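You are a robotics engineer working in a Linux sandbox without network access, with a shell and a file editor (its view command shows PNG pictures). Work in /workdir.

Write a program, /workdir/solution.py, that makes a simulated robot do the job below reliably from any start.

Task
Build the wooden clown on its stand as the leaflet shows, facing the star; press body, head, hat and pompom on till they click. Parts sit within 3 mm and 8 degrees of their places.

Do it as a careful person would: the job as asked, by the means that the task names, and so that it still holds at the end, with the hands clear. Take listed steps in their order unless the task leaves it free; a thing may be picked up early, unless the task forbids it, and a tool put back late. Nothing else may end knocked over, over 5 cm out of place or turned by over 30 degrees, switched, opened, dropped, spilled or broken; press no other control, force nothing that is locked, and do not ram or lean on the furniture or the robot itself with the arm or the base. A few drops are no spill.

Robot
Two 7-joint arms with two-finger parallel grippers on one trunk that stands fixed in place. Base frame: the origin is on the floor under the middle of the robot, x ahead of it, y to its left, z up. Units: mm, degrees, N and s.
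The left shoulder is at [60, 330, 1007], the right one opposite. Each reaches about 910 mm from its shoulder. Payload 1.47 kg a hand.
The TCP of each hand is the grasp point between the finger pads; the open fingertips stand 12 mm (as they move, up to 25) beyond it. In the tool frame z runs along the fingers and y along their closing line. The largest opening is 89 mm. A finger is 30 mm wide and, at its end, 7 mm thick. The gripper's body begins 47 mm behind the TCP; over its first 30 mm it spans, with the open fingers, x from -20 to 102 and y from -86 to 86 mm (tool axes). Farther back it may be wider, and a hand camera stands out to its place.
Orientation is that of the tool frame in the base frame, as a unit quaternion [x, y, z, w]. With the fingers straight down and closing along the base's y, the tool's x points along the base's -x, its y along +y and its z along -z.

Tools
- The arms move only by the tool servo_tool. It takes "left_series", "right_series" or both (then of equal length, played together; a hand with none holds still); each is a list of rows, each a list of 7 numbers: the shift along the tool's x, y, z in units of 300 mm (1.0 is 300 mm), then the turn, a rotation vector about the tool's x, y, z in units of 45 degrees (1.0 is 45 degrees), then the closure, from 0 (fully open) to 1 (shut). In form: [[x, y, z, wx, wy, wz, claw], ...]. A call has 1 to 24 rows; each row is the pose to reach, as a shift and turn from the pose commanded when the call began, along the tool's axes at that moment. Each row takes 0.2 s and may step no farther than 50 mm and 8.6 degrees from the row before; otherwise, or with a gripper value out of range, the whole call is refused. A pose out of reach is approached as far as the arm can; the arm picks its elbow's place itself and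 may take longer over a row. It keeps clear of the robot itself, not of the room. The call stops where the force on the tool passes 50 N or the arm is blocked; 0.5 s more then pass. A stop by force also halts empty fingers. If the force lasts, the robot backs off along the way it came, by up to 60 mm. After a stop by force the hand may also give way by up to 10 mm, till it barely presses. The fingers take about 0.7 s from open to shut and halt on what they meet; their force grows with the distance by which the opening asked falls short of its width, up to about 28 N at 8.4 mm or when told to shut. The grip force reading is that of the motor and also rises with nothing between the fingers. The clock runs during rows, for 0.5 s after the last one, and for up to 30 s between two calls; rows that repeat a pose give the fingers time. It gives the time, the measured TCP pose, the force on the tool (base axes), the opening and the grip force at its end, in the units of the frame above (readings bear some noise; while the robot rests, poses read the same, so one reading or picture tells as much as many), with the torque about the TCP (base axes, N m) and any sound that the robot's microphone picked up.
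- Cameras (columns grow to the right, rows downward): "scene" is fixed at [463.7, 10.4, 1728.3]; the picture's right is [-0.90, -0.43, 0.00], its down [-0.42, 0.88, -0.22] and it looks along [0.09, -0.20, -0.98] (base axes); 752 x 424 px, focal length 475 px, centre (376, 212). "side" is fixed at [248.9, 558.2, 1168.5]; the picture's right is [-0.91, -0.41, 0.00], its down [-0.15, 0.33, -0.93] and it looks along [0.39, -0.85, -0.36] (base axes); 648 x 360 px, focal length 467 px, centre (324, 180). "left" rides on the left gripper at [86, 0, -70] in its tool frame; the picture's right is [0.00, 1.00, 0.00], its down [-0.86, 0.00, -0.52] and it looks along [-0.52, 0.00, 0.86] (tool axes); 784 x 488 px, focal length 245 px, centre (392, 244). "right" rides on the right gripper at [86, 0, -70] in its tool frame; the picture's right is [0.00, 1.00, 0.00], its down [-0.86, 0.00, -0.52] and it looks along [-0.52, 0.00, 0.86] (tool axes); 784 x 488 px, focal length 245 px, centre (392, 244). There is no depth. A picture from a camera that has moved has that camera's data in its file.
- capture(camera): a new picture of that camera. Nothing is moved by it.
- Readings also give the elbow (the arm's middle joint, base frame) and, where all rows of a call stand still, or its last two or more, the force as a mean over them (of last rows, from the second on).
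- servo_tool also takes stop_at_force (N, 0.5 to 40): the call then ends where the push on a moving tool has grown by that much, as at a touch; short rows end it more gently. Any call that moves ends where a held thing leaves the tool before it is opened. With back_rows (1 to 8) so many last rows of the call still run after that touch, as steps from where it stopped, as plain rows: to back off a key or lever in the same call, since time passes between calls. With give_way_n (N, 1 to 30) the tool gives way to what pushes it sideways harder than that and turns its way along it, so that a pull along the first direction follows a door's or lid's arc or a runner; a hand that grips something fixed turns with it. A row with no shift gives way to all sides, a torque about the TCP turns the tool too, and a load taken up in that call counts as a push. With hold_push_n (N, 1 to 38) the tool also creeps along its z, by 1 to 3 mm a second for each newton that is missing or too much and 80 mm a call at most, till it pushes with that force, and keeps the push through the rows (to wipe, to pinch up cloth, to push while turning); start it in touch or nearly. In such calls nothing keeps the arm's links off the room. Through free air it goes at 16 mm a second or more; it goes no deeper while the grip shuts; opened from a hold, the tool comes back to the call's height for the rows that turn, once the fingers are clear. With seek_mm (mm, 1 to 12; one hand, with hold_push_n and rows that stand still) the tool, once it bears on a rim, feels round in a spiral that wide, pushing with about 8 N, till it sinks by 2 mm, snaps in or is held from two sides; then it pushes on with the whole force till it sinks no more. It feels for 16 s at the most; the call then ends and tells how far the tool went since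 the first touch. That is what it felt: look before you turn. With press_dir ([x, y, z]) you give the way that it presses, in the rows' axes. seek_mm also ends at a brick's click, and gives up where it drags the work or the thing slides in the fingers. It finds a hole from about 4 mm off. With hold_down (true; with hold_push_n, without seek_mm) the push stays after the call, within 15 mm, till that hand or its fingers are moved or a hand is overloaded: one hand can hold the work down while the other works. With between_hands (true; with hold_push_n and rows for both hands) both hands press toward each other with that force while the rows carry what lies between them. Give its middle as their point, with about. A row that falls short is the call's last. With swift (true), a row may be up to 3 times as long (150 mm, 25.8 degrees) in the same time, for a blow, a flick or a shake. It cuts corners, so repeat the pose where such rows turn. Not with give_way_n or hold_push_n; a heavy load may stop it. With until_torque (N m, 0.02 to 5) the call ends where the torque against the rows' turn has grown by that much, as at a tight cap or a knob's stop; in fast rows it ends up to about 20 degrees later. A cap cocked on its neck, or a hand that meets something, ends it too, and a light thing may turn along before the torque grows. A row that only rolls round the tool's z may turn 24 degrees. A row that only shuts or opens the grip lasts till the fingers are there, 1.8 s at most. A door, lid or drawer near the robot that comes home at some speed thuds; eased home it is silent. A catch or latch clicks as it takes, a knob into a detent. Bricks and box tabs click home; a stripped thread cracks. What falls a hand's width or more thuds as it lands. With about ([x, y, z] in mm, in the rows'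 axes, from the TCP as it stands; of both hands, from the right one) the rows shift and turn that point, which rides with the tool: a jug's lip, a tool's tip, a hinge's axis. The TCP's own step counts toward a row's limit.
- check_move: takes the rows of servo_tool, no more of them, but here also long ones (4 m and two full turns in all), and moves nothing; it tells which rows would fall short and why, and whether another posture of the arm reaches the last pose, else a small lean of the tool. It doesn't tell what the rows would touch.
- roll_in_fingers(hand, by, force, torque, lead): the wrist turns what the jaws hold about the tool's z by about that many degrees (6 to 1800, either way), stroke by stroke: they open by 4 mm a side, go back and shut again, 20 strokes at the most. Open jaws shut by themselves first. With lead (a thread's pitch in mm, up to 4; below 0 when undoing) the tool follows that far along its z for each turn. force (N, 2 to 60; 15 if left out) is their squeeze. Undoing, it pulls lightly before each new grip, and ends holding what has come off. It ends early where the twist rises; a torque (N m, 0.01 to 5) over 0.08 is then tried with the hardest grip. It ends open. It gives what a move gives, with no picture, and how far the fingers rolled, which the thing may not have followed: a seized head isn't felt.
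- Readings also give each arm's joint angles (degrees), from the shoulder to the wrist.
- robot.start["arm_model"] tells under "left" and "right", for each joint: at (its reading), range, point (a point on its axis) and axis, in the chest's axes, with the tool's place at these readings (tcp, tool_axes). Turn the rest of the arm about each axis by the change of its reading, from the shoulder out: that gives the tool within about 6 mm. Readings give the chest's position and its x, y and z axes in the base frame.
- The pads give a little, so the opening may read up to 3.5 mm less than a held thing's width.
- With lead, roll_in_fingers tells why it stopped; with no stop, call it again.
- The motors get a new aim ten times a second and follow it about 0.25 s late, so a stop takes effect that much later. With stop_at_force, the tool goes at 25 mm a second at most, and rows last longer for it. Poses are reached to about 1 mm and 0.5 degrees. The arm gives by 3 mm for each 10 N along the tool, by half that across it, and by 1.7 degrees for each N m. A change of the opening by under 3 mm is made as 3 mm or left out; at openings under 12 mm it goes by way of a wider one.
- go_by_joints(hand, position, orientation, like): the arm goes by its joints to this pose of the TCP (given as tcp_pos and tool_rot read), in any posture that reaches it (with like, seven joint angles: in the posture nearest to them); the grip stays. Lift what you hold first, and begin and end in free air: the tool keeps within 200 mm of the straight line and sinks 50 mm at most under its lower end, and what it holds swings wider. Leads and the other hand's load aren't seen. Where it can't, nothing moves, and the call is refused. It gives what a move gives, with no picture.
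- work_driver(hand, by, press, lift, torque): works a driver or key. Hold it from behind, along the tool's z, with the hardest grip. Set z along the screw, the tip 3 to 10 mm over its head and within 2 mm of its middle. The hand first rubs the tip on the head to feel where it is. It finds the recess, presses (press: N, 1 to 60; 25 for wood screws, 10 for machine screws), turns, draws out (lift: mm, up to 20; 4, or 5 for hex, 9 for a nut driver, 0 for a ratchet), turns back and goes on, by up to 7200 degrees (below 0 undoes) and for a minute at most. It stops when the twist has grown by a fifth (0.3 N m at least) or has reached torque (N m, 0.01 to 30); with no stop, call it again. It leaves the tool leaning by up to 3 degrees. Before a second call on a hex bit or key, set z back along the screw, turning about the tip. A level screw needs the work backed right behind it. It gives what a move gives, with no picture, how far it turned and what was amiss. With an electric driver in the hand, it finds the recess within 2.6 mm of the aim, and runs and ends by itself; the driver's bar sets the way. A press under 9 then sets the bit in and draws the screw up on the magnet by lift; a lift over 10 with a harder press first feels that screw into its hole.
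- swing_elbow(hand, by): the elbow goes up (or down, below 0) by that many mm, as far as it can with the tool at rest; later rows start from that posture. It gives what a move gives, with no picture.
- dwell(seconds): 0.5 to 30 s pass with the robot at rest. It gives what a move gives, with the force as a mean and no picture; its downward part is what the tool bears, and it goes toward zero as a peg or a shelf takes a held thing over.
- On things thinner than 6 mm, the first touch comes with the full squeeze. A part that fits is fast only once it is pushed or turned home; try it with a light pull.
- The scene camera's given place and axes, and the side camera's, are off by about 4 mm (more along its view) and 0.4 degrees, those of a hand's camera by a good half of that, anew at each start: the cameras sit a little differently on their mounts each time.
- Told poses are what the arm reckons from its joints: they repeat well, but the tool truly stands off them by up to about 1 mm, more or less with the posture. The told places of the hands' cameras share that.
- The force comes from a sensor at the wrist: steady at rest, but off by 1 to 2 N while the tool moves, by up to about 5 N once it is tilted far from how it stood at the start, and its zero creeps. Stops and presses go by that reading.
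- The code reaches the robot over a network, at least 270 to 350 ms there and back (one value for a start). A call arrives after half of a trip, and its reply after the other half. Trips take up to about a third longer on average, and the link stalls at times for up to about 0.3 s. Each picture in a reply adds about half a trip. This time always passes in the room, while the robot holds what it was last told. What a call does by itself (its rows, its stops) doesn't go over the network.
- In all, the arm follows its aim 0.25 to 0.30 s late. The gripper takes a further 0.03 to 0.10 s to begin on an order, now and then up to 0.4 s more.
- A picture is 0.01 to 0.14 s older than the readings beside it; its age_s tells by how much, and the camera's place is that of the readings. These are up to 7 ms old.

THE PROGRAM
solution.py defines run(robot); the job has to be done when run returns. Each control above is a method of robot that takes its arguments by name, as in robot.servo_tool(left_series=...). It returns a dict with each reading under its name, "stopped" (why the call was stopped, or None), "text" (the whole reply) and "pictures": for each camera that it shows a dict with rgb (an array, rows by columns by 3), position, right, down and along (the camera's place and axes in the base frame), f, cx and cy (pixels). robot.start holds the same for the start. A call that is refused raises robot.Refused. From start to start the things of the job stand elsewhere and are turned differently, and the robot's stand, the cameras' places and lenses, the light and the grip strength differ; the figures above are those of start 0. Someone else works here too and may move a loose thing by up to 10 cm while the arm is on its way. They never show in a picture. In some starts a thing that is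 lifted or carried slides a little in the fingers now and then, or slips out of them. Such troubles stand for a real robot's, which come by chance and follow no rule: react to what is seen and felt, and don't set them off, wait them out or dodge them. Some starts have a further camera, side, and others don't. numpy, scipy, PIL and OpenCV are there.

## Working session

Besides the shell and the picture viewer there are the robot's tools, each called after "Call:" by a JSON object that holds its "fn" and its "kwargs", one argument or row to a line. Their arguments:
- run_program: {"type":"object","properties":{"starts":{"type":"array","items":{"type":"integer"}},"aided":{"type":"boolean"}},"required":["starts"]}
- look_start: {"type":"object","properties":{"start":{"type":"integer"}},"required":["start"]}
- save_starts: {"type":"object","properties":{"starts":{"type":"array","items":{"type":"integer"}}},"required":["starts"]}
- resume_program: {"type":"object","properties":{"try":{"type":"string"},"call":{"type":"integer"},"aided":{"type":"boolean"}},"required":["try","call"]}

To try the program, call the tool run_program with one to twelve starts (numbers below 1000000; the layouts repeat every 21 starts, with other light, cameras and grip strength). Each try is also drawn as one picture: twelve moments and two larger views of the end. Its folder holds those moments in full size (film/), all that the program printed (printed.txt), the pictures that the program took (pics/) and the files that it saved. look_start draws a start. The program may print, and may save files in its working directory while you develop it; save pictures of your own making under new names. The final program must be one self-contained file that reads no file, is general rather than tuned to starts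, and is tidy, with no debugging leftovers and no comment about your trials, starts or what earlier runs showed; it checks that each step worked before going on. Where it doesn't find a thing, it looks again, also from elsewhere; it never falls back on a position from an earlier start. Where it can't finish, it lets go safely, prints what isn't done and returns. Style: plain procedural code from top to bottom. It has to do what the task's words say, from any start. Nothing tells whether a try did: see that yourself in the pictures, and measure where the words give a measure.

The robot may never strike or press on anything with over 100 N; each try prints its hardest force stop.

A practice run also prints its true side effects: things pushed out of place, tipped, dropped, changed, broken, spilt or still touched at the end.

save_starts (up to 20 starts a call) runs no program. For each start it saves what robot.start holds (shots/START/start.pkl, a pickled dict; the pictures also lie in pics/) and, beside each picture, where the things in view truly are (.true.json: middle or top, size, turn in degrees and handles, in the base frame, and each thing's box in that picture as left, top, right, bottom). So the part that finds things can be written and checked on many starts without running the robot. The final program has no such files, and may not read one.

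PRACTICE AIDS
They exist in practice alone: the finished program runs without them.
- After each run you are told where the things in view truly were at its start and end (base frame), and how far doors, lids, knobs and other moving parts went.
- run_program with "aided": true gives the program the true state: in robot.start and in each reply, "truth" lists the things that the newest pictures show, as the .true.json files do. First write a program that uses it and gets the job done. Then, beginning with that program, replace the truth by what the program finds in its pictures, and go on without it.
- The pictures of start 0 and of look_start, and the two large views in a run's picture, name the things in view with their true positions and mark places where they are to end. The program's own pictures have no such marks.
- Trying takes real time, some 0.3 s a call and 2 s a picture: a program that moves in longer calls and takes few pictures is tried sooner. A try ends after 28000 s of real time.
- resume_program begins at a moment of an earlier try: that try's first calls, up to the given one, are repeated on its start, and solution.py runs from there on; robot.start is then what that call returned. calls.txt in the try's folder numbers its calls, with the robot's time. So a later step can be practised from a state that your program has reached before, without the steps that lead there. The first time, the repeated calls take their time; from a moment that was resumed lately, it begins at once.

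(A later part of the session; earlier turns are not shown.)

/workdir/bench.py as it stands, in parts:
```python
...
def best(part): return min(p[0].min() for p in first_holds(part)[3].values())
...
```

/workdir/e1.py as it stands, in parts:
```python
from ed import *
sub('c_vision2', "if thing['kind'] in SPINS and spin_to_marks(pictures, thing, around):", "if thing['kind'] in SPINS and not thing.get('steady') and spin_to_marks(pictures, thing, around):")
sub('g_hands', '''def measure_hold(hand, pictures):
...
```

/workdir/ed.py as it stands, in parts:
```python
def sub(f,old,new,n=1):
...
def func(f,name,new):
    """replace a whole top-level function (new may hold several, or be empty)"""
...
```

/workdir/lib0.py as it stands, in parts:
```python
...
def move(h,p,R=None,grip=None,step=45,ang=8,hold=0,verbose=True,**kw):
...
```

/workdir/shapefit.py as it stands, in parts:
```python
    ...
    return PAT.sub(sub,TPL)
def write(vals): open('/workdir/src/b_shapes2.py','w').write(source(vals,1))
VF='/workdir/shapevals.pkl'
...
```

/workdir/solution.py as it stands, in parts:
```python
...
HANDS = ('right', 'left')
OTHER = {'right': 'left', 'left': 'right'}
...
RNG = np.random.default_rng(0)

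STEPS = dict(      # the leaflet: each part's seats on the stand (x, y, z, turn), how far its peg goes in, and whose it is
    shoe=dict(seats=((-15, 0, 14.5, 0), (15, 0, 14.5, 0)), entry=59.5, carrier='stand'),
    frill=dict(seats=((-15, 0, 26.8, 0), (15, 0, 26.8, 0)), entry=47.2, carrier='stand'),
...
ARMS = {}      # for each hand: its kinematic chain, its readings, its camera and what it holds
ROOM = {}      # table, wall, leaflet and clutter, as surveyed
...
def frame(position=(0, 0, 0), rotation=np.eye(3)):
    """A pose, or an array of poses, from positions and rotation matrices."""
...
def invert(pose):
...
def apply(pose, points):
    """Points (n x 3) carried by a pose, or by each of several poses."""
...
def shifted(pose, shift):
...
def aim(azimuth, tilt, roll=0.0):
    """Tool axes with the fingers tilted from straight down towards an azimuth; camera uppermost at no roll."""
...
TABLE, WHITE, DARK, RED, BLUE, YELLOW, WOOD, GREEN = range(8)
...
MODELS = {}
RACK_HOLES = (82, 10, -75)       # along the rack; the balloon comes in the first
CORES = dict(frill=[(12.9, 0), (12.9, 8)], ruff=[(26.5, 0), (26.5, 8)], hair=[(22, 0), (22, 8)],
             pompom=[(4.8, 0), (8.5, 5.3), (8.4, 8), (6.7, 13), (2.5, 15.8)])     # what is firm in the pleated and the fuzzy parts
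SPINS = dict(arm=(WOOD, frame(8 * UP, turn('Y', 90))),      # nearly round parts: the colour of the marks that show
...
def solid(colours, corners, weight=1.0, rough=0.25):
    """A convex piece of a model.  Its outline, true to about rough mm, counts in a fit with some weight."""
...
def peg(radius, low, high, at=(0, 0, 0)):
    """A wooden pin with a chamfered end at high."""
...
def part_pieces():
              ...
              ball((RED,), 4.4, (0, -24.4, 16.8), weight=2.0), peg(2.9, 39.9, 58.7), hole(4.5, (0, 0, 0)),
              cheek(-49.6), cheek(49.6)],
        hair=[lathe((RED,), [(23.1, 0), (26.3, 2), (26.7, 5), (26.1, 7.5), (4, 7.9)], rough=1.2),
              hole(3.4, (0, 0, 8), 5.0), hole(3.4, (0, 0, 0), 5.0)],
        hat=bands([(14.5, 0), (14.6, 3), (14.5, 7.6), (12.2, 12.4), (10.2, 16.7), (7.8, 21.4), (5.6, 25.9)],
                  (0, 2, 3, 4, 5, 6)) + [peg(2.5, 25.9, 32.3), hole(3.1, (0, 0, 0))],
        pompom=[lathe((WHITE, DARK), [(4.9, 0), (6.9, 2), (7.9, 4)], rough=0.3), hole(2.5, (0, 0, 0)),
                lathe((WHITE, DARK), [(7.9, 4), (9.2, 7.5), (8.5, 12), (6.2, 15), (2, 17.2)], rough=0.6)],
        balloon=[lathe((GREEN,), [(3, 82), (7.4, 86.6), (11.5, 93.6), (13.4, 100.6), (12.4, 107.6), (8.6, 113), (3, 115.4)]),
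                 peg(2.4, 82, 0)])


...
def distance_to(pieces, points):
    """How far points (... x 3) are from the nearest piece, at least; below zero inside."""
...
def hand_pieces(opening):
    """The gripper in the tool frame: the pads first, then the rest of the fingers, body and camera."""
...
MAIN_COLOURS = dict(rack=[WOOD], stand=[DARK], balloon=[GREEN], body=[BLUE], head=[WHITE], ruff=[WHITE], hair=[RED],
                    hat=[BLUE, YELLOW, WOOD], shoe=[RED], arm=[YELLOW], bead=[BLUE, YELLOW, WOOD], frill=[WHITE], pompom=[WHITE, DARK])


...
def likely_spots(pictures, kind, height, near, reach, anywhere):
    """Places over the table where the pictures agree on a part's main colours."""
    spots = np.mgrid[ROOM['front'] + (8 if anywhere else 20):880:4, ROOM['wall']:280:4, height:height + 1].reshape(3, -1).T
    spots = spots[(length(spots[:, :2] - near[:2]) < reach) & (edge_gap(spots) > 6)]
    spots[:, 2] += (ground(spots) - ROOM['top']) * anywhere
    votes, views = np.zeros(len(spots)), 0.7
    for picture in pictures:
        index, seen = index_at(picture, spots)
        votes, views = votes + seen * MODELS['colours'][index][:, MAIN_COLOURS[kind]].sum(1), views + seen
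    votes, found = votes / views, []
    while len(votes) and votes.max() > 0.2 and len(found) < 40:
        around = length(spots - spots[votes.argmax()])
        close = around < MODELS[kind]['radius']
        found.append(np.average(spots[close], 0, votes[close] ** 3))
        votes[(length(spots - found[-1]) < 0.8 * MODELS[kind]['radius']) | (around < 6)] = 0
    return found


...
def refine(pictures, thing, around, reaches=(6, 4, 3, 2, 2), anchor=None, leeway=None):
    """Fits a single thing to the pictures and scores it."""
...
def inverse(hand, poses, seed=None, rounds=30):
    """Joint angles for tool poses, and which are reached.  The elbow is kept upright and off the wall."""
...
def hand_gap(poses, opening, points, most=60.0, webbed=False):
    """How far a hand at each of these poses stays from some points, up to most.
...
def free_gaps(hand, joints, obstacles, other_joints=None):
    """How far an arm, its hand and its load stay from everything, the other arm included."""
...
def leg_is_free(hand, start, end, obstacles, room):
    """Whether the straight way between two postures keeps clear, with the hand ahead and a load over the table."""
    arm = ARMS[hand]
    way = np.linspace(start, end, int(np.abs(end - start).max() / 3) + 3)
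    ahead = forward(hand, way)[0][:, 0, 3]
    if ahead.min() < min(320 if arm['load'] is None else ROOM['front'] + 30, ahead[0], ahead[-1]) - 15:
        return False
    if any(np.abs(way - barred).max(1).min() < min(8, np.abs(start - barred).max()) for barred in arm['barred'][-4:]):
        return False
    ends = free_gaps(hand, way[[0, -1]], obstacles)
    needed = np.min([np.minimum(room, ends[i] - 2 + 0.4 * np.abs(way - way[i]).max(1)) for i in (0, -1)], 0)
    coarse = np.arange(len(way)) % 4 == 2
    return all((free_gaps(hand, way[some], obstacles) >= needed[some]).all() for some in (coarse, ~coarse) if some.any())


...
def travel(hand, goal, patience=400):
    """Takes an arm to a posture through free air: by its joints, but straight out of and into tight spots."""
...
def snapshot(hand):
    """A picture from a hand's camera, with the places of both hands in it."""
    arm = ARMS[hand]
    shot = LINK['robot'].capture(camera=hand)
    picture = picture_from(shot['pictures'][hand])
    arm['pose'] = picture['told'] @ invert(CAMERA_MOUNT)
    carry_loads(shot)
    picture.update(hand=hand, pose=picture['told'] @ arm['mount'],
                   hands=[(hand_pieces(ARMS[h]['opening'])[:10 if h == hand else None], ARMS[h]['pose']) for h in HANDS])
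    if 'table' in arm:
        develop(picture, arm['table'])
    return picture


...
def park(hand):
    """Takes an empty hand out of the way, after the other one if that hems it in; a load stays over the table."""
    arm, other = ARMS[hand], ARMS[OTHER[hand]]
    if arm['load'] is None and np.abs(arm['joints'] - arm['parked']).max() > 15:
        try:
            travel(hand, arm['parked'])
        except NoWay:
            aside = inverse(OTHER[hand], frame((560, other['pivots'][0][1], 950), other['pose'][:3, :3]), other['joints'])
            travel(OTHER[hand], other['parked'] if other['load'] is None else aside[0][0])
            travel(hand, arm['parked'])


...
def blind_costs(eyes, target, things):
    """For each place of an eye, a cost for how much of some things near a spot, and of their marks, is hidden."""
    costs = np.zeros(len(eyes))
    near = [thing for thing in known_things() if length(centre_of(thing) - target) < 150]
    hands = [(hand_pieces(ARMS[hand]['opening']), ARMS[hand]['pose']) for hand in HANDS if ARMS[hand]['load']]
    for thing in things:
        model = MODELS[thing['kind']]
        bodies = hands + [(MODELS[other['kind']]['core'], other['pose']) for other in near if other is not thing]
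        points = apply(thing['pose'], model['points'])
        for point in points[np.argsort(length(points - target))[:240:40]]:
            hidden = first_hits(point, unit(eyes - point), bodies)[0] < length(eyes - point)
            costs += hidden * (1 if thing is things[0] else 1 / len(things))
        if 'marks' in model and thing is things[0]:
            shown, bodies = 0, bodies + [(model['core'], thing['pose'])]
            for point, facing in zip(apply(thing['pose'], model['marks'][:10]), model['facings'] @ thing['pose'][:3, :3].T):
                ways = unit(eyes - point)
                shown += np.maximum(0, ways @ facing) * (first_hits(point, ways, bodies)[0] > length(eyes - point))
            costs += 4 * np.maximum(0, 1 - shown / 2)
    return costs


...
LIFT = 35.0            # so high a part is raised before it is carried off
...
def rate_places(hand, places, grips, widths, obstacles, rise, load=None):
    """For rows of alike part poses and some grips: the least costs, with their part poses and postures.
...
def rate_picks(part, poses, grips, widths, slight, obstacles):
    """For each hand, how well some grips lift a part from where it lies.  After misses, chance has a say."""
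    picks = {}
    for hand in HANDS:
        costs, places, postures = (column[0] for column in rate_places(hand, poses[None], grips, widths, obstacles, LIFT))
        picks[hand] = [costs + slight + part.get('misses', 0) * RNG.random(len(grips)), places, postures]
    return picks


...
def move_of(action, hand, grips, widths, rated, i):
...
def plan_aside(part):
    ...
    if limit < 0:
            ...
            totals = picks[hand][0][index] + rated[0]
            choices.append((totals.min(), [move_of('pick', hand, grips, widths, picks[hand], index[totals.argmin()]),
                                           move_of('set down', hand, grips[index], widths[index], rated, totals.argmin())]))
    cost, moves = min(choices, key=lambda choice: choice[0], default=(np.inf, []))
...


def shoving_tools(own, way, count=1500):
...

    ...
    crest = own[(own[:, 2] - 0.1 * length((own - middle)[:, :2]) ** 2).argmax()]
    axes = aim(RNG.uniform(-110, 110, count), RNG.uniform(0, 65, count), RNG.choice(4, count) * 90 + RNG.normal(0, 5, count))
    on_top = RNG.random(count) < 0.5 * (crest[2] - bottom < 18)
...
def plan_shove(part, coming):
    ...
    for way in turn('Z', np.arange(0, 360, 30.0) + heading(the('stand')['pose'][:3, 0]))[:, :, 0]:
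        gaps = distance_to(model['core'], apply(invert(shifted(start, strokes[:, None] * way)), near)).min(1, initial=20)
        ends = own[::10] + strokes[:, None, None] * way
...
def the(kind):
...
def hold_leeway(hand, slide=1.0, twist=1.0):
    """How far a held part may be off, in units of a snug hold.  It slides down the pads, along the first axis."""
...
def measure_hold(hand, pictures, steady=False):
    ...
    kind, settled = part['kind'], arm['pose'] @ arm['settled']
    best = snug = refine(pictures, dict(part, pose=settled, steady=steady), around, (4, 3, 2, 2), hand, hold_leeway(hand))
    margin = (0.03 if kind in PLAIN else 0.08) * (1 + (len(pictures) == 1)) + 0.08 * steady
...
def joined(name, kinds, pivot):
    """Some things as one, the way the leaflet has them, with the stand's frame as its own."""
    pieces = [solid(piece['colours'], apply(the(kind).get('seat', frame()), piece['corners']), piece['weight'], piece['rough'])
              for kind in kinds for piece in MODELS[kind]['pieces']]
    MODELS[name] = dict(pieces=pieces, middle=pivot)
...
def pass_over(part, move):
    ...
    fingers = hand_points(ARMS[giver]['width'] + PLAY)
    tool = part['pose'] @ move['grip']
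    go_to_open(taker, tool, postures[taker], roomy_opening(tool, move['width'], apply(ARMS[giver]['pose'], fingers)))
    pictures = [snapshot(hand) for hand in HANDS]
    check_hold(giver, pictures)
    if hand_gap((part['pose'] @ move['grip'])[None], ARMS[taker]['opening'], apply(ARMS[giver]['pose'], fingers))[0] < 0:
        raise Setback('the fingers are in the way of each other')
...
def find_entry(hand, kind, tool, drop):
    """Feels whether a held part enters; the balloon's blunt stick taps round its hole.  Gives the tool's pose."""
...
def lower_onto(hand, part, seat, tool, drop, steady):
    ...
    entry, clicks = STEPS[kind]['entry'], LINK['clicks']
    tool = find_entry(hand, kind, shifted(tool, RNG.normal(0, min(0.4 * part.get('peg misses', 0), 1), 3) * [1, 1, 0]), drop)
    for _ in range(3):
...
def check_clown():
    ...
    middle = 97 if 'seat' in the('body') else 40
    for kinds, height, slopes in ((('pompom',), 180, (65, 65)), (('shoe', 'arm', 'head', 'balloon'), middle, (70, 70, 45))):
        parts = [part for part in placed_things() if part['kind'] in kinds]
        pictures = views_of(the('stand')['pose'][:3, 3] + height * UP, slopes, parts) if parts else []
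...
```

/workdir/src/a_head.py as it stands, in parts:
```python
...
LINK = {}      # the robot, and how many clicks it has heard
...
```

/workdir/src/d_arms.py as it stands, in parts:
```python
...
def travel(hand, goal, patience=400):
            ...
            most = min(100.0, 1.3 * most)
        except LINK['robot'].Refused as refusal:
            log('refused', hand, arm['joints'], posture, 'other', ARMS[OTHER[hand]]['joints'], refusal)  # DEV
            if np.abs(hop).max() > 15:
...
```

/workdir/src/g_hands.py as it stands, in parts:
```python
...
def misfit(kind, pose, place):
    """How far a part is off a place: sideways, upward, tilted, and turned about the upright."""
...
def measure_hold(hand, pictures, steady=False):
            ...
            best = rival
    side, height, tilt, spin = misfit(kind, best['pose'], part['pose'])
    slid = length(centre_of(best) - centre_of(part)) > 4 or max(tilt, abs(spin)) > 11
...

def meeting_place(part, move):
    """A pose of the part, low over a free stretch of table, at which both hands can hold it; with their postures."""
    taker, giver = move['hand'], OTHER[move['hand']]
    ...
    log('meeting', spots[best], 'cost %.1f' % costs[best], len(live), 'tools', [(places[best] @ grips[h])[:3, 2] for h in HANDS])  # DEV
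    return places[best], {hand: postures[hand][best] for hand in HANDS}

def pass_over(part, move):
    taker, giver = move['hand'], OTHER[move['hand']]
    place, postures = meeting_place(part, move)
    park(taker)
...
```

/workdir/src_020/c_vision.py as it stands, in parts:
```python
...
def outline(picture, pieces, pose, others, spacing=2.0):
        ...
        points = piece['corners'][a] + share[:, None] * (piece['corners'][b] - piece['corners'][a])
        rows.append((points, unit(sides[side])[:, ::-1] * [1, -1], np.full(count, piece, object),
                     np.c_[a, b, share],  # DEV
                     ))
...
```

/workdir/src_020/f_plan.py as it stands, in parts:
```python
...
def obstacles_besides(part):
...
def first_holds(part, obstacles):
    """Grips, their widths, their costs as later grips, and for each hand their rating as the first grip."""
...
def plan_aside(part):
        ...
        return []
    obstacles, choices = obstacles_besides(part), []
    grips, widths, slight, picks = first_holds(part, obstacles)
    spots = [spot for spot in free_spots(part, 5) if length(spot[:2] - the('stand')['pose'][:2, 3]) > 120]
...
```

```bash
cd /workdir; cat > e.py <<'E'
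from ed import *
sub('a_head',"STEPS = dict(      # the leaflet: each part's seats on the stand (x, y, z, turn), how far its peg goes in, and whose it is\n",
"# The leaflet: each part's seats on the stand (x, y, z, turn), how far its peg goes in, and what carries it.\nSTEPS = dict(\n")
sub('b_shapes',"CORES = dict(frill","# What is firm in the pleated and the fuzzy parts, as (radius, height) rings.\nCORES = dict(frill")
sub('b_shapes',"])     # what is firm in the pleated and the fuzzy parts","])")
sub('b_shapes2',"(12.4, 107.6), (8.6, 113), (3, 115.4)]),\n                 peg(2.4, 82, 0)])","(12.4, 107.6), (8.6, 113),\n                                  (3, 115.4)]),\n                 peg(2.4, 82, 0)])")
sub('c_vision2',"bead=[BLUE, YELLOW, WOOD], frill=[WHITE], pompom=[WHITE, DARK])","bead=[BLUE, YELLOW, WOOD], frill=[WHITE],\n                    pompom=[WHITE, DARK])")
sub('c_vision2',"    spots = np.mgrid[ROOM['front'] + (8 if anywhere else 20):880:4, ROOM['wall']:280:4, height:height + 1].reshape(3, -1).T",
"    front = ROOM['front'] + (8 if anywhere else 20)\n    spots = np.mgrid[front:880:4, ROOM['wall']:280:4, height:height + 1].reshape(3, -1).T")
sub('d_arms',"    return all((free_gaps(hand, way[some], obstacles) >= needed[some]).all() for some in (coarse, ~coarse) if some.any())",
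"    return all((free_gaps(hand, way[some], obstacles) >= needed[some]).all()\n               for some in (coarse, ~coarse) if some.any())")
sub('d_arms',"""    picture.update(hand=hand, pose=picture['told'] @ arm['mount'],
                   hands=[(hand_pieces(ARMS[h]['opening'])[:10 if h == hand else None], ARMS[h]['pose']) for h in HANDS])""",
"""    hands = [(hand_pieces(ARMS[each]['opening'])[:10 if each == hand else None], ARMS[each]['pose']) for each in HANDS]
    picture.update(hand=hand, pose=picture['told'] @ arm['mount'], hands=hands)""")
sub('e_survey',"""            aside = inverse(OTHER[hand], frame((560, other['pivots'][0][1], 950), other['pose'][:3, :3]), other['joints'])
            travel(OTHER[hand], other['parked'] if other['load'] is None else aside[0][0])""",
"""            aside = frame((560, other['pivots'][0][1], 950), other['pose'][:3, :3])
            aside = inverse(OTHER[hand], aside, other['joints'])[0][0]
            travel(OTHER[hand], other['parked'] if other['load'] is None else aside)""")
sub('e_survey',"""            for point, facing in zip(apply(thing['pose'], model['marks'][:10]), model['facings'] @ thing['pose'][:3, :3].T):""",
"""            facings = model['facings'] @ thing['pose'][:3, :3].T
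            for point, facing in zip(apply(thing['pose'], model['marks'][:10]), facings):""")
sub('f_plan',"""        costs, places, postures = (column[0] for column in rate_places(hand, poses[None], grips, widths, obstacles, LIFT))""",
"""        rated = rate_places(hand, poses[None], grips, widths, obstacles, LIFT)
        costs, places, postures = (column[0] for column in rated)""")
sub('f_plan',"""            choices.append((totals.min(), [move_of('pick', hand, grips, widths, picks[hand], index[totals.argmin()]),
                                           move_of('set down', hand, grips[index], widths[index], rated, totals.argmin())]))""",
"""            i = totals.argmin()
            choices.append((totals[i], [move_of('pick', hand, grips, widths, picks[hand], index[i]),
                                        move_of('set down', hand, grips[index], widths[index], rated, i)]))""")
sub('f_plan',"""    axes = aim(RNG.uniform(-110, 110, count), RNG.uniform(0, 65, count), RNG.choice(4, count) * 90 + RNG.normal(0, 5, count))""",
"""    rolls = RNG.choice(4, count) * 90 + RNG.normal(0, 5, count)
    axes = aim(RNG.uniform(-110, 110, count), RNG.uniform(0, 65, count), rolls)""")
sub('f_plan',"""        gaps = distance_to(model['core'], apply(invert(shifted(start, strokes[:, None] * way)), near)).min(1, initial=20)""",
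"""        passed = shifted(start, strokes[:, None] * way)
        gaps = distance_to(model['core'], apply(invert(passed), near)).min(1, initial=20)""")
sub('g_hands',"""    best = snug = refine(pictures, dict(part, pose=settled, steady=steady), around, (4, 3, 2, 2), hand, hold_leeway(hand))""",
"""    best = snug = dict(part, pose=settled, steady=steady)
    refine(pictures, snug, around, (4, 3, 2, 2), hand, hold_leeway(hand))""")
sub('g_hands',"""    pieces = [solid(piece['colours'], apply(the(kind).get('seat', frame()), piece['corners']), piece['weight'], piece['rough'])
              for kind in kinds for piece in MODELS[kind]['pieces']]""",
"""    seats = {kind: the(kind).get('seat', frame()) for kind in kinds}
    pieces = [solid(piece['colours'], apply(seats[kind], piece['corners']), piece['weight'], piece['rough'])
              for kind in kinds for piece in MODELS[kind]['pieces']]""")
sub('g_hands',"""    if hand_gap((part['pose'] @ move['grip'])[None], ARMS[taker]['opening'], apply(ARMS[giver]['pose'], fingers))[0] < 0:""",
"""    tool = part['pose'] @ move['grip']
    if hand_gap(tool[None], ARMS[taker]['opening'], apply(ARMS[giver]['pose'], fingers))[0] < 0:""")
sub('g_hands',"""    tool = find_entry(hand, kind, shifted(tool, RNG.normal(0, min(0.4 * part.get('peg misses', 0), 1), 3) * [1, 1, 0]), drop)""",
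"""    stray = RNG.normal(0, min(0.4 * part.get('peg misses', 0), 1), 3) * [1, 1, 0]
    tool = find_entry(hand, kind, shifted(tool, stray), drop)""")
sub('h_job',"""    for kinds, height, slopes in ((('pompom',), 180, (65, 65)), (('shoe', 'arm', 'head', 'balloon'), middle, (70, 70, 45))):""",
"""    for kinds, height, slopes in ((('pompom',), 180, (65, 65)),
                                  (('shoe', 'arm', 'head', 'balloon'), middle, (70, 70, 45))):""")
sub('c_vision',"""np.full(count, piece, object),
                     ))""","""np.full(count, piece, object)))""")
E
./py e.py; ./py build.py final; awk 'length>120' solution.py; grep -n "\.append((points, unit" -A2 src/c_vision.py; cat > unused.py <<'E'
import ast,re,sys,builtins
s=open('/workdir/solution.py').read(); t=ast.parse(s)
top={}
for n in t.body:
    if isinstance(n,(ast.FunctionDef,ast.ClassDef)): top[n.name]=n
    elif isinstance(n,ast.Assign):
        for x in n.targets:
            for y in ast.walk(x):
                if isinstance(y,ast.Name): top[y.id]=n
    elif isinstance(n,(ast.Import,ast.ImportFrom)):
        for a in n.names: top[(a.asname or a.name)]=n
loads=[x.id for x in ast.walk(t) if isinstance(x,ast.Name) and isinstance(x.ctx,ast.Load)]
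print('unused top',[k for k in top if k not in loads and k!='run'])
for f in t.body:
    if isinstance(f,ast.FunctionDef):
        st={x.id for x in ast.walk(f) if isinstance(x,ast.Name) and isinstance(x.ctx,ast.Store)}|{a.arg for x in ast.walk(f) if isinstance(x,ast.arguments) for a in x.args+x.kwonlyargs+[y for y in (x.vararg,x.kwarg) if y]}|{x.name for x in ast.walk(f) if isinstance(x,ast.ExceptHandler) and x.name}
        ld={x.id for x in ast.walk(f) if isinstance(x,ast.Name) and isinstance(x.ctx,ast.Load)}
        if st-ld-{'_'}: print(f.name,'unused',st-ld-{'_'})
        und=ld-st-set(top)-set(dir(builtins))
        if und: print(f.name,'UNDEFINED',und)
E
./py unused.py
```

```text
2818 lines
139:        rows.append((points, unit(sides[side])[:, ::-1] * [1, -1], np.full(count, piece, object),
140-                     np.c_[a, b, share],  # DEV
141-                     ))
unused top []
travel unused {'refusal'}
plan_aside unused {'slight'}
measure_hold unused {'height', 'side'}
pass_over unused {'place'}Traceback (most recent call last):
  File "/workdir/e.py", line 55, in <module>
    sub('c_vision',"""np.full(count, piece, object),
    ~~~^^^^^^^^^^^^^^^^^^^^^^^^^^^^^^^^^^^^^^^^^^^^^
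                         ))""","""np.full(count, piece, object)))""")
                         ^^^^^^^^^^^^^^^^^^^^^^^^^^^^^^^^^^^^^^^^^^^^
  File "/workdir/ed.py", line 3, in sub
    assert s.count(old)>=1,('missing',f,old[:70])
           ^^^^^^^^^^^^^^^
AssertionError: ('missing', 'c_vision', 'np.full(count, piece, object),\n                     ))')
```

```bash
cd /workdir; grep -n "# DEV$" src/c_vision.py | cut -c1-160; cat > e.py <<'E'
from ed import *
sub('c_vision',"""np.full(count, piece, object),
                     np.c_[a, b, share],  # DEV
                     ))""","""np.full(count, piece, object)))""")
sub('d_arms',"""        except LINK['robot'].Refused as refusal:
            log('refused', hand, arm['joints'], posture, 'other', ARMS[OTHER[hand]]['joints'], refusal)  # DEV""",
"""        except LINK['robot'].Refused:
            log('refused', hand, arm['joints'], posture, 'other', ARMS[OTHER[hand]]['joints'])  # DEV""")
sub('f_plan',"""    obstacles, choices = obstacles_besides(part), []
    grips, widths, slight, picks = first_holds(part, obstacles)""","""    obstacles, choices = obstacles_besides(part), []
    grips, widths, _, picks = first_holds(part, obstacles)""")
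sub('g_hands',"    side, height, tilt, spin = misfit(kind, best['pose'], part['pose'])","    tilt, spin = misfit(kind, best['pose'], part['pose'])[2:]")
sub('g_hands','''both hands can hold it; with their postures."""''','''both hands can hold it; with their postures."""''')
func('g_hands','meeting_place',open('/workdir/src/g_hands.py').read().split('def meeting_place')[1].split('\n\n\n')[0].join(['def meeting_postures','']).replace('''"""A pose of the part, low over a free stretch of table, at which both hands can hold it; with their postures."""''','''"""The postures in which both hands can hold a part at once, low over a free stretch of table."""''').replace("return places[best], {hand","return {hand"))
sub('g_hands',"place, postures = meeting_place(part, move)","postures = meeting_postures(part, move)")
E
./py e.py; grep -n "rows\b\|row\[" src/c_vision.py | cut -c1-160
```

```text
140:                     np.c_[a, b, share],  # DEV
163:                owner=owner[good], between=np.concatenate([row[3] for row in rows])[good],  # DEV
261:                if 'record' in DEV: DEV['record'].append((reach, view, thing, line, push, blocks[-1]))  # DEV
276:        if 'record' in DEV: DEV['system'] = (weighted @ slopes + prior, prior @ drift, trust)  # DEV
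281:        spread = np.linalg.inv(weighted @ slopes + prior)  # DEV
282:        DEV['slips'], DEV['mount_spread'], DEV['rms'] = slips, np.sqrt(np.diag(spread))[mount_at:], np.sqrt((trust * (offset - slopes @ step) ** 2).sum() / 
287:            thing['spread'] = np.sqrt(np.diag(spread)[6 * t:6 * t + 6])  # DEV
123:    rows = []
139:        rows.append((points, unit(sides[side])[:, ::-1] * [1, -1], np.full(count, piece, object)))
140:    if not rows:
142:    points, normals, owner = (np.concatenate([row[i] for row in rows]) for i in range(3))
161:                owner=owner[good], between=np.concatenate([row[3] for row in rows])[good],  # DEV
```

```bash
cd /workdir; sed -i '/owner=owner\[good\], between=/d' src/c_vision.py; cat > e.py <<'E'
from ed import *
sub('c_vision',"(np.concatenate([row[i] for row in rows]) for i in range(3))","(np.concatenate(column) for column in zip(*rows))")
E
./py e.py; ./py build.py final; ./py unused.py; awk 'length>120' solution.py; ./py build.py; cp -r src src_024
```

```text
2817 lines
unused top []
2898 lines
```

Call:
{"fn": "run_program", "kwargs": {
  "starts": [100,101,102,103,104,105,106,107,108,109]
}}

```text
start 100: the program ran to its end; ended at 1902 s after 1020 calls; force stops 0; side effects: none; picture: runs/024_start100/film.png
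truly, at the start (base frame, mm): doll stand middle [697.0, -9.0, 777.0], turned -94.0 degrees; clown shoe middle [540.0, 28.0, 747.0], turned -29.0 degrees; ankle frill middle [810.0, 207.0, 744.0], turned -77.0 degrees; striped leg bead middle [551.0, -54.0, 752.0], turned -32.0 degrees; clown arm middle [746.0, -33.0, 751.0], turned -92.0 degrees; clown shoe middle [734.0, -120.0, 747.0], turned -157.0 degrees; ankle frill middle [645.0, -347.0, 744.0], turned 74.0 degrees; striped leg bead middle [563.0, 206.0, 752.0], turned -29.0 degrees; clown arm middle [800.0, -183.0, 748.0], turned -21.0 degrees; neck ruff middle [767.0, -210.0, 744.0], turned 103.0 degrees; yarn hair ring middle [644.0, -246.0, 744.0], turned -81.0 degrees; wooden balloon middle [725.0, 117.0, 801.0], turned -90.0 degrees; clown body middle [758.0, -343.0, 759.0], turned -49.0 degrees; clown head middle [639.0, -107.0, 756.0], turned 50.0 degrees; clown hat middle [540.0, -123.0, 756.0], turned 13.0 degrees; pompom middle [574.0, -305.0, 748.0], turned 149.0 degrees
truly, at the end (base frame, mm): doll stand middle [697.0, -9.0, 777.0], turned -95.0 degrees; clown shoe middle [689.0, 7.0, 760.0], turned -94.0 degrees; ankle frill middle [698.0, 5.0, 771.0], turned -5.0 degrees; striped leg bead middle [698.0, 6.0, 787.0], turned 166.0 degrees; clown arm middle [700.0, 29.0, 840.0], turned 86.0 degrees; clown shoe middle [685.0, -23.0, 760.0], turned -95.0 degrees; ankle frill middle [695.0, -24.0, 771.0], turned 26.0 degrees; striped leg bead middle [696.0, -23.0, 787.0], turned 9.0 degrees; clown arm middle [693.0, -46.0, 840.0], turned -96.0 degrees; neck ruff middle [696.0, -9.0, 857.0], turned 173.0 degrees; yarn hair ring middle [697.0, -8.0, 905.0], turned -14.0 degrees; wooden balloon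 middle [717.0, -53.0, 800.0], turned 26.0 degrees; clown body middle [697.0, -9.0, 837.0], turned -96.0 degrees; clown head middle [694.0, -8.0, 891.0], turned -95.0 degrees; clown hat middle [698.0, -8.0, 926.0], turned -58.0 degrees; pompom middle [698.0, -8.0, 943.0], turned -63.0 degrees
the left hand got no hold of the frill
the left hand got no hold of the arm
the clown is built

start 101: the program ran to its end; ended at 2289 s after 1182 calls; force stops 0; side effects: none; picture: runs/024_start101/film.png
truly, at the start (base frame, mm): doll stand middle [700.0, -45.0, 777.0], turned -90.0 degrees; clown shoe middle [610.0, -250.0, 747.0], turned -44.0 degrees; ankle frill middle [803.0, -79.0, 744.0], turned -38.0 degrees; striped leg bead middle [570.0, 214.0, 752.0], turned 0.0 degrees; clown arm middle [780.0, 76.0, 745.0], turned -27.0 degrees; clown shoe middle [648.0, -194.0, 747.0], turned -111.0 degrees; ankle frill middle [587.0, -82.0, 744.0], turned -11.0 degrees; striped leg bead middle [792.0, 4.0, 752.0], turned 10.0 degrees; clown arm middle [544.0, 4.0, 752.0], turned -138.0 degrees; neck ruff middle [533.0, -169.0, 744.0], turned -109.0 degrees; yarn hair ring middle [748.0, -162.0, 744.0], turned 138.0 degrees; wooden balloon middle [725.0, 117.0, 801.0], turned -90.0 degrees; clown body middle [589.0, -341.0, 759.0], turned 6.0 degrees; clown head middle [686.0, -332.0, 756.0], turned -136.0 degrees; clown hat middle [517.0, -243.0, 756.0], turned -70.0 degrees; pompom middle [727.0, 55.0, 748.0], turned -21.0 degrees
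truly, at the end (base frame, mm): doll stand middle [709.0, -58.0, 777.0], turned -92.0 degrees; clown shoe middle [700.0, -43.0, 760.0], turned -91.0 degrees; ankle frill middle [709.0, -43.0, 771.0], turned -28.0 degrees; striped leg bead middle [709.0, -73.0, 787.0], turned -9.0 degrees; clown arm middle [710.0, -20.0, 840.0], turned 90.0 degrees; clown shoe middle [698.0, -72.0, 760.0], turned -92.0 degrees; ankle frill middle [709.0, -72.0, 771.0], turned -65.0 degrees; striped leg bead middle [710.0, -42.0, 787.0], turned -44.0 degrees; clown arm middle [708.0, -95.0, 840.0], turned -91.0 degrees; neck ruff middle [710.0, -58.0, 857.0], turned 48.0 degrees; yarn hair ring middle [710.0, -58.0, 905.0], turned 138.0 degrees; wooden balloon middle [740.0, -98.0, 800.0], turned 106.0 degrees; clown body middle [709.0, -58.0, 837.0], turned -92.0 degrees; clown head middle [707.0, -57.0, 891.0], turned -92.0 degrees; clown hat middle [710.0, -58.0, 926.0], turned 31.0 degrees; pompom middle [710.0, -58.0, 943.0], turned 44.0 degrees
the stand is not where it was
the right hand got no hold of the frill
the arm has slid in the fingers
the arm has slid in the fingers
the clown is built

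start 102: the program ran to its end; ended at 2279 s after 1235 calls; force stops 0; side effects: none; picture: runs/024_start102/film.png
truly, at the start (base frame, mm): doll stand middle [672.0, -6.0, 777.0], turned -96.0 degrees; clown shoe middle [704.0, -259.0, 747.0], turned 84.0 degrees; ankle frill middle [529.0, -69.0, 744.0], turned 40.0 degrees; striped leg bead middle [582.0, -52.0, 752.0], turned 17.0 degrees; clown arm middle [648.0, 221.0, 745.0], turned 169.0 degrees; clown shoe middle [793.0, 151.0, 747.0], turned 73.0 degrees; ankle frill middle [757.0, -61.0, 744.0], turned 99.0 degrees; striped leg bead middle [665.0, -117.0, 752.0], turned -91.0 degrees; clown arm middle [759.0, -4.0, 745.0], turned -18.0 degrees; neck ruff middle [570.0, -140.0, 744.0], turned 11.0 degrees; yarn hair ring middle [760.0, -144.0, 744.0], turned -125.0 degrees; wooden balloon middle [725.0, 117.0, 801.0], turned -90.0 degrees; clown body middle [607.0, -223.0, 759.0], turned 94.0 degrees; clown head middle [674.0, -381.0, 756.0], turned -157.0 degrees; clown hat middle [615.0, -332.0, 756.0], turned 68.0 degrees; pompom middle [540.0, 13.0, 748.0], turned -135.0 degrees
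truly, at the end (base frame, mm): doll stand middle [671.0, -8.0, 777.0], turned -98.0 degrees; clown shoe middle [659.0, -21.0, 760.0], turned -97.0 degrees; ankle frill middle [669.0, -23.0, 771.0], turned -47.0 degrees; striped leg bead middle [673.0, 7.0, 787.0], turned 47.0 degrees; clown arm middle [677.0, 29.0, 840.0], turned 79.0 degrees; clown shoe middle [678.0, 16.0, 760.0], turned 151.0 degrees; ankle frill middle [673.0, 7.0, 771.0], turned 157.0 degrees; striped leg bead middle [669.0, -22.0, 787.0], turned -88.0 degrees; clown arm middle [667.0, -45.0, 840.0], turned -96.0 degrees; neck ruff middle [671.0, -8.0, 857.0], turned -81.0 degrees; yarn hair ring middle [671.0, -8.0, 905.0], turned -132.0 degrees; wooden balloon middle [692.0, -57.0, 800.0], turned 19.0 degrees; clown body middle [671.0, -8.0, 837.0], turned -97.0 degrees; clown head middle [668.0, -7.0, 891.0], turned -97.0 degrees; clown hat middle [670.0, -8.0, 926.0], turned -177.0 degrees; pompom middle [670.0, -8.0, 943.0], turned 141.0 degrees
the arm has slid in the fingers
no hand gets at the shoe in its place
no hand gets at the shoe in its place
no hand gets at the shoe in its place
no hand gets at the shoe in its place
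no hand gets at the shoe in its place
no hand gets at the shoe in its place
no hand gets at the shoe in its place
no hand gets at the shoe in its place
no hand gets at the shoe in its place
no hand gets at the shoe in its place
not done: the shoe sits askew
the clown is not finished

start 103: the program ran to its end; ended at 1871 s after 1077 calls; force stops 0; side effects: none; picture: runs/024_start103/film.png
truly, at the start (base frame, mm): doll stand middle [756.0, 7.0, 777.0], turned 45.0 degrees; clown shoe middle [667.0, -113.0, 747.0], turned -119.0 degrees; ankle frill middle [645.0, -61.0, 744.0], turned -110.0 degrees; striped leg bead middle [603.0, -11.0, 752.0], turned -124.0 degrees; clown arm middle [844.0, 162.0, 751.0], turned 102.0 degrees; clown shoe middle [631.0, -176.0, 747.0], turned -101.0 degrees; ankle frill middle [532.0, 47.0, 744.0], turned -51.0 degrees; striped leg bead middle [567.0, 181.0, 752.0], turned 113.0 degrees; clown arm middle [524.0, -235.0, 745.0], turned -51.0 degrees; neck ruff middle [585.0, -78.0, 744.0], turned 92.0 degrees; yarn hair ring middle [742.0, -211.0, 744.0], turned -34.0 degrees; wooden balloon middle [725.0, 117.0, 801.0], turned -90.0 degrees; clown body middle [688.0, -367.0, 759.0], turned 127.0 degrees; clown head middle [644.0, -238.0, 756.0], turned 52.0 degrees; clown hat middle [740.0, -140.0, 756.0], turned 129.0 degrees; pompom middle [551.0, -13.0, 748.0], turned -109.0 degrees
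truly, at the end (base frame, mm): doll stand middle [756.0, 7.0, 777.0], turned 45.0 degrees; clown shoe middle [753.0, -10.0, 760.0], turned 48.0 degrees; ankle frill middle [745.0, -3.0, 771.0], turned -63.0 degrees; striped leg bead middle [745.0, -3.0, 787.0], turned -69.0 degrees; clown arm middle [782.0, 34.0, 840.0], turned 44.0 degrees; clown shoe middle [774.0, 11.0, 760.0], turned 43.0 degrees; ankle frill middle [767.0, 18.0, 771.0], turned -149.0 degrees; striped leg bead middle [767.0, 18.0, 787.0], turned 177.0 degrees; clown arm middle [729.0, -19.0, 840.0], turned -136.0 degrees; neck ruff middle [755.0, 7.0, 857.0], turned 22.0 degrees; yarn hair ring middle [755.0, 8.0, 905.0], turned 57.0 degrees; wooden balloon middle [770.0, 56.0, 800.0], turned -119.0 degrees; clown body middle [756.0, 7.0, 837.0], turned 45.0 degrees; clown head middle [758.0, 5.0, 891.0], turned 46.0 degrees; clown hat middle [756.0, 8.0, 926.0], turned -140.0 degrees; pompom middle [756.0, 8.0, 943.0], turned -169.0 degrees
the frill is not where it was
the arm has slid in the fingers
the clown is built

start 104: the program ran to its end; ended at 1831 s after 1010 calls; force stops 0; side effects: none; picture: runs/024_start104/film.png
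truly, at the start (base frame, mm): doll stand middle [703.0, -6.0, 777.0], turned -180.0 degrees; clown shoe middle [692.0, -290.0, 747.0], turned 58.0 degrees; ankle frill middle [613.0, -188.0, 744.0], turned 169.0 degrees; striped leg bead middle [682.0, 182.0, 752.0], turned 55.0 degrees; clown arm middle [605.0, 187.0, 745.0], turned 75.0 degrees; clown shoe middle [646.0, -366.0, 747.0], turned -6.0 degrees; ankle frill middle [678.0, -100.0, 744.0], turned 98.0 degrees; striped leg bead middle [804.0, 134.0, 752.0], turned -25.0 degrees; clown arm middle [790.0, 33.0, 750.0], turned -28.0 degrees; neck ruff middle [558.0, 28.0, 744.0], turned 19.0 degrees; yarn hair ring middle [740.0, -118.0, 744.0], turned -171.0 degrees; wooden balloon middle [725.0, 117.0, 801.0], turned -90.0 degrees; clown body middle [580.0, -67.0, 759.0], turned -147.0 degrees; clown head middle [762.0, -182.0, 756.0], turned 32.0 degrees; clown hat middle [583.0, -279.0, 756.0], turned 169.0 degrees; pompom middle [663.0, -164.0, 748.0], turned 103.0 degrees
truly, at the end (base frame, mm): doll stand middle [705.0, -7.0, 777.0], turned -180.0 degrees; clown shoe middle [690.0, 3.0, 760.0], turned 179.0 degrees; ankle frill middle [720.0, -7.0, 771.0], turned 167.0 degrees; striped leg bead middle [690.0, -7.0, 787.0], turned 24.0 degrees; clown arm middle [743.0, -7.0, 840.0], turned -1.0 degrees; clown shoe middle [720.0, 3.0, 760.0], turned 179.0 degrees; ankle frill middle [691.0, -7.0, 771.0], turned -4.0 degrees; striped leg bead middle [720.0, -7.0, 787.0], turned 57.0 degrees; clown arm middle [668.0, -7.0, 840.0], turned 180.0 degrees; neck ruff middle [706.0, -7.0, 857.0], turned -9.0 degrees; yarn hair ring middle [705.0, -6.0, 905.0], turned 114.0 degrees; wooden balloon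 middle [663.0, -31.0, 800.0], turned -12.0 degrees; clown body middle [705.0, -7.0, 837.0], turned -180.0 degrees; clown head middle [706.0, -4.0, 891.0], turned 179.0 degrees; clown hat middle [706.0, -7.0, 926.0], turned -123.0 degrees; pompom middle [707.0, -7.0, 943.0], turned -109.0 degrees
the right hand got no hold of the shoe
the head slipped out of the right hand
the hat is not where it was
the clown is built

start 105: the program ran to its end; ended at 1690 s after 959 calls; force stops 0; side effects: none; picture: runs/024_start105/film.png
truly, at the start (base frame, mm): doll stand middle [660.0, -175.0, 777.0], turned -168.0 degrees; clown shoe middle [775.0, -90.0, 747.0], turned 135.0 degrees; ankle frill middle [559.0, -165.0, 744.0], turned 176.0 degrees; striped leg bead middle [650.0, 77.0, 752.0], turned -154.0 degrees; clown arm middle [504.0, -75.0, 745.0], turned -81.0 degrees; clown shoe middle [739.0, -407.0, 747.0], turned 143.0 degrees; ankle frill middle [565.0, -252.0, 744.0], turned 79.0 degrees; striped leg bead middle [513.0, -242.0, 752.0], turned -79.0 degrees; clown arm middle [568.0, 100.0, 745.0], turned 151.0 degrees; neck ruff middle [546.0, -413.0, 744.0], turned -92.0 degrees; yarn hair ring middle [740.0, -287.0, 744.0], turned -79.0 degrees; wooden balloon middle [725.0, 17.0, 801.0], turned -90.0 degrees; clown body middle [677.0, -62.0, 759.0], turned 81.0 degrees; clown head middle [631.0, -269.0, 756.0], turned 119.0 degrees; clown hat middle [541.0, -330.0, 756.0], turned 13.0 degrees; pompom middle [663.0, -442.0, 748.0], turned -4.0 degrees
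truly, at the end (base frame, mm): doll stand middle [661.0, -173.0, 777.0], turned -168.0 degrees; clown shoe middle [644.0, -167.0, 760.0], turned -167.0 degrees; ankle frill middle [646.0, -177.0, 771.0], turned -60.0 degrees; striped leg bead middle [645.0, -177.0, 787.0], turned 151.0 degrees; clown arm middle [697.0, -165.0, 840.0], turned 14.0 degrees; clown shoe middle [673.0, -161.0, 760.0], turned -169.0 degrees; ankle frill middle [675.0, -170.0, 771.0], turned 30.0 degrees; striped leg bead middle [675.0, -170.0, 787.0], turned -78.0 degrees; clown arm middle [624.0, -182.0, 840.0], turned -166.0 degrees; neck ruff middle [661.0, -174.0, 857.0], turned -3.0 degrees; yarn hair ring middle [660.0, -173.0, 905.0], turned -159.0 degrees; wooden balloon middle [622.0, -211.0, 800.0], turned 23.0 degrees; clown body middle [661.0, -173.0, 837.0], turned -168.0 degrees; clown head middle [660.0, -171.0, 891.0], turned -168.0 degrees; clown hat middle [661.0, -173.0, 926.0], turned 56.0 degrees; pompom middle [662.0, -173.0, 943.0], turned 11.0 degrees
the bead slipped out of the right hand
the stand is not where it was
the head has slid in the fingers
the clown is built

start 106: the program ran to its end; ended at 1937 s after 1100 calls; force stops 0; side effects: none; picture: runs/024_start106/film.png
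truly, at the start (base frame, mm): doll stand middle [677.0, -168.0, 777.0], turned -107.0 degrees; clown shoe middle [760.0, -48.0, 747.0], turned -97.0 degrees; ankle frill middle [784.0, -197.0, 744.0], turned 35.0 degrees; striped leg bead middle [535.0, -209.0, 752.0], turned 138.0 degrees; clown arm middle [537.0, -249.0, 752.0], turned -148.0 degrees; clown shoe middle [581.0, -70.0, 747.0], turned 67.0 degrees; ankle frill middle [698.0, -68.0, 744.0], turned 155.0 degrees; striped leg bead middle [561.0, 91.0, 752.0], turned -44.0 degrees; clown arm middle [676.0, -383.0, 750.0], turned -13.0 degrees; neck ruff middle [534.0, -343.0, 744.0], turned 154.0 degrees; yarn hair ring middle [777.0, -475.0, 744.0], turned -125.0 degrees; wooden balloon middle [725.0, 17.0, 801.0], turned -90.0 degrees; clown body middle [672.0, -472.0, 759.0], turned 106.0 degrees; clown head middle [775.0, -343.0, 756.0], turned -22.0 degrees; clown hat middle [605.0, -387.0, 756.0], turned 151.0 degrees; pompom middle [654.0, -292.0, 748.0], turned 61.0 degrees
truly, at the end (base frame, mm): doll stand middle [678.0, -165.0, 777.0], turned -107.0 degrees; clown shoe middle [664.0, -176.0, 760.0], turned -107.0 degrees; ankle frill middle [674.0, -179.0, 771.0], turned -84.0 degrees; striped leg bead middle [674.0, -180.0, 787.0], turned 49.0 degrees; clown arm middle [689.0, -129.0, 840.0], turned 73.0 degrees; clown shoe middle [673.0, -147.0, 760.0], turned -107.0 degrees; ankle frill middle [683.0, -151.0, 771.0], turned 138.0 degrees; striped leg bead middle [682.0, -150.0, 787.0], turned 147.0 degrees; clown arm middle [668.0, -201.0, 840.0], turned -105.0 degrees; neck ruff middle [678.0, -164.0, 857.0], turned -95.0 degrees; yarn hair ring middle [678.0, -164.0, 905.0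], turned 45.0 degrees; wooden balloon middle [694.0, -210.0, 800.0], turned 44.0 degrees; clown body middle [678.0, -165.0, 837.0], turned -107.0 degrees; clown head middle [675.0, -164.0, 891.0], turned -108.0 degrees; clown hat middle [678.0, -164.0, 926.0], turned -49.0 degrees; pompom middle [678.0, -164.0, 943.0], turned 98.0 degrees
the arm has slid in the fingers
the arm has slid in the fingers
the arm has slid in the fingers
the arm has slid in the fingers
the ruff is not where it was
the clown is built

start 107: the program ran to its end; ended at 1661 s after 951 calls; force stops 0; side effects: none; picture: runs/024_start107/film.png
truly, at the start (base frame, mm): doll stand middle [680.0, -122.0, 777.0], turned -96.0 degrees; clown shoe middle [568.0, 151.0, 747.0], turned 13.0 degrees; ankle frill middle [528.0, -79.0, 744.0], turned 133.0 degrees; striped leg bead middle [815.0, 58.0, 752.0], turned -47.0 degrees; clown arm middle [615.0, -28.0, 750.0], turned 7.0 degrees; clown shoe middle [545.0, -156.0, 747.0], turned -36.0 degrees; ankle frill middle [582.0, -44.0, 744.0], turned 42.0 degrees; striped leg bead middle [682.0, -5.0, 752.0], turned -60.0 degrees; clown arm middle [726.0, -37.0, 750.0], turned -46.0 degrees; neck ruff middle [578.0, -306.0, 744.0], turned -85.0 degrees; yarn hair ring middle [585.0, -232.0, 744.0], turned -106.0 degrees; wooden balloon middle [725.0, 67.0, 801.0], turned -90.0 degrees; clown body middle [758.0, -255.0, 759.0], turned 90.0 degrees; clown head middle [713.0, -326.0, 756.0], turned 66.0 degrees; clown hat middle [548.0, -388.0, 756.0], turned 32.0 degrees; pompom middle [648.0, 124.0, 748.0], turned 103.0 degrees
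truly, at the end (base frame, mm): doll stand middle [681.0, -121.0, 777.0], turned -96.0 degrees; clown shoe middle [672.0, -105.0, 760.0], turned -96.0 degrees; ankle frill middle [680.0, -136.0, 771.0], turned 10.0 degrees; striped leg bead middle [680.0, -136.0, 787.0], turned -6.0 degrees; clown arm middle [677.0, -158.0, 840.0], turned -96.0 degrees; clown shoe middle [669.0, -135.0, 760.0], turned -95.0 degrees; ankle frill middle [683.0, -106.0, 771.0], turned -53.0 degrees; striped leg bead middle [683.0, -106.0, 787.0], turned -144.0 degrees; clown arm middle [684.0, -84.0, 840.0], turned 86.0 degrees; neck ruff middle [680.0, -121.0, 857.0], turned 22.0 degrees; yarn hair ring middle [680.0, -121.0, 905.0], turned -40.0 degrees; wooden balloon middle [704.0, -162.0, 800.0], turned 18.0 degrees; clown body middle [681.0, -121.0, 837.0], turned -96.0 degrees; clown head middle [678.0, -121.0, 891.0], turned -95.0 degrees; clown hat middle [681.0, -121.0, 926.0], turned 124.0 degrees; pompom middle [681.0, -121.0, 943.0], turned 67.0 degrees
the clown is built

start 108: the program ran to its end; ended at 2035 s after 1113 calls; force stops 0; side effects: none; picture: runs/024_start108/film.png
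truly, at the start (base frame, mm): doll stand middle [700.0, -95.0, 777.0], turned -90.0 degrees; clown shoe middle [631.0, -101.0, 747.0], turned 0.0 degrees; ankle frill middle [499.0, -104.0, 744.0], turned 89.0 degrees; striped leg bead middle [550.0, -195.0, 752.0], turned 173.0 degrees; clown arm middle [573.0, 175.0, 745.0], turned 116.0 degrees; clown shoe middle [777.0, 5.0, 747.0], turned 13.0 degrees; ankle frill middle [790.0, -111.0, 744.0], turned 124.0 degrees; striped leg bead middle [698.0, -230.0, 752.0], turned 25.0 degrees; clown arm middle [610.0, 106.0, 747.0], turned -3.0 degrees; neck ruff middle [688.0, -403.0, 744.0], turned -39.0 degrees; yarn hair ring middle [759.0, -294.0, 744.0], turned -136.0 degrees; wooden balloon middle [725.0, 67.0, 801.0], turned -90.0 degrees; clown body middle [571.0, -117.0, 759.0], turned 178.0 degrees; clown head middle [776.0, -229.0, 756.0], turned -41.0 degrees; clown hat middle [616.0, -296.0, 756.0], turned -162.0 degrees; pompom middle [764.0, -372.0, 748.0], turned 48.0 degrees
truly, at the end (base frame, mm): doll stand middle [701.0, -93.0, 777.0], turned -89.0 degrees; clown shoe middle [691.0, -78.0, 760.0], turned -88.0 degrees; ankle frill middle [701.0, -78.0, 771.0], turned 46.0 degrees; striped leg bead middle [701.0, -78.0, 787.0], turned -168.0 degrees; clown arm middle [699.0, -55.0, 840.0], turned 93.0 degrees; clown shoe middle [691.0, -107.0, 760.0], turned -89.0 degrees; ankle frill middle [701.0, -107.0, 771.0], turned 59.0 degrees; striped leg bead middle [702.0, -108.0, 787.0], turned -162.0 degrees; clown arm middle [700.0, -130.0, 840.0], turned -93.0 degrees; neck ruff middle [700.0, -93.0, 857.0], turned 103.0 degrees; yarn hair ring middle [701.0, -92.0, 905.0], turned -128.0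 degrees; wooden balloon middle [733.0, -133.0, 800.0], turned 30.0 degrees; clown body middle [701.0, -93.0, 837.0], turned -89.0 degrees; clown head middle [698.0, -93.0, 891.0], turned -88.0 degrees; clown hat middle [701.0, -92.0, 926.0], turned -28.0 degrees; pompom middle [702.0, -92.0, 943.0], turned 143.0 degrees
the head has slid in the fingers
the clown is built

start 109: the program ran to its end; ended at 1864 s after 1043 calls; force stops 0; side effects: none; picture: runs/024_start109/film.png
truly, at the start (base frame, mm): doll stand middle [698.0, -105.0, 777.0], turned 173.0 degrees; clown shoe middle [524.0, 100.0, 747.0], turned 141.0 degrees; ankle frill middle [537.0, -43.0, 744.0], turned -142.0 degrees; striped leg bead middle [692.0, 136.0, 752.0], turned -63.0 degrees; clown arm middle [759.0, 50.0, 750.0], turned -176.0 degrees; clown shoe middle [829.0, -401.0, 747.0], turned 166.0 degrees; ankle frill middle [581.0, -315.0, 744.0], turned 121.0 degrees; striped leg bead middle [569.0, 165.0, 752.0], turned 154.0 degrees; clown arm middle [636.0, -38.0, 750.0], turned 73.0 degrees; neck ruff middle [539.0, -379.0, 744.0], turned -173.0 degrees; yarn hair ring middle [551.0, -180.0, 744.0], turned 29.0 degrees; wooden balloon middle [725.0, 67.0, 801.0], turned -90.0 degrees; clown body middle [674.0, -209.0, 759.0], turned 86.0 degrees; clown head middle [765.0, -288.0, 756.0], turned -108.0 degrees; clown hat middle [658.0, -382.0, 756.0], turned -40.0 degrees; pompom middle [796.0, -59.0, 748.0], turned 101.0 degrees
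truly, at the end (base frame, mm): doll stand middle [694.0, -102.0, 777.0], turned 173.0 degrees; clown shoe middle [709.0, -94.0, 760.0], turned 173.0 degrees; ankle frill middle [709.0, -105.0, 771.0], turned -153.0 degrees; striped leg bead middle [679.0, -100.0, 787.0], turned -78.0 degrees; clown arm middle [731.0, -106.0, 840.0], turned -2.0 degrees; clown shoe middle [680.0, -91.0, 760.0], turned 174.0 degrees; ankle frill middle [679.0, -101.0, 771.0], turned 158.0 degrees; striped leg bead middle [708.0, -105.0, 787.0], turned 33.0 degrees; clown arm middle [656.0, -98.0, 840.0], turned 173.0 degrees; neck ruff middle [694.0, -103.0, 857.0], turned -103.0 degrees; yarn hair ring middle [693.0, -102.0, 905.0], turned -128.0 degrees; wooden balloon middle [646.0, -129.0, 800.0], turned -17.0 degrees; clown body middle [694.0, -102.0, 837.0], turned 174.0 degrees; clown head middle [694.0, -100.0, 891.0], turned 173.0 degrees; clown hat middle [694.0, -102.0, 926.0], turned 72.0 degrees; pompom middle [694.0, -102.0, 943.0], turned 70.0 degrees
the head has slid in the fingers
the clown is built
```

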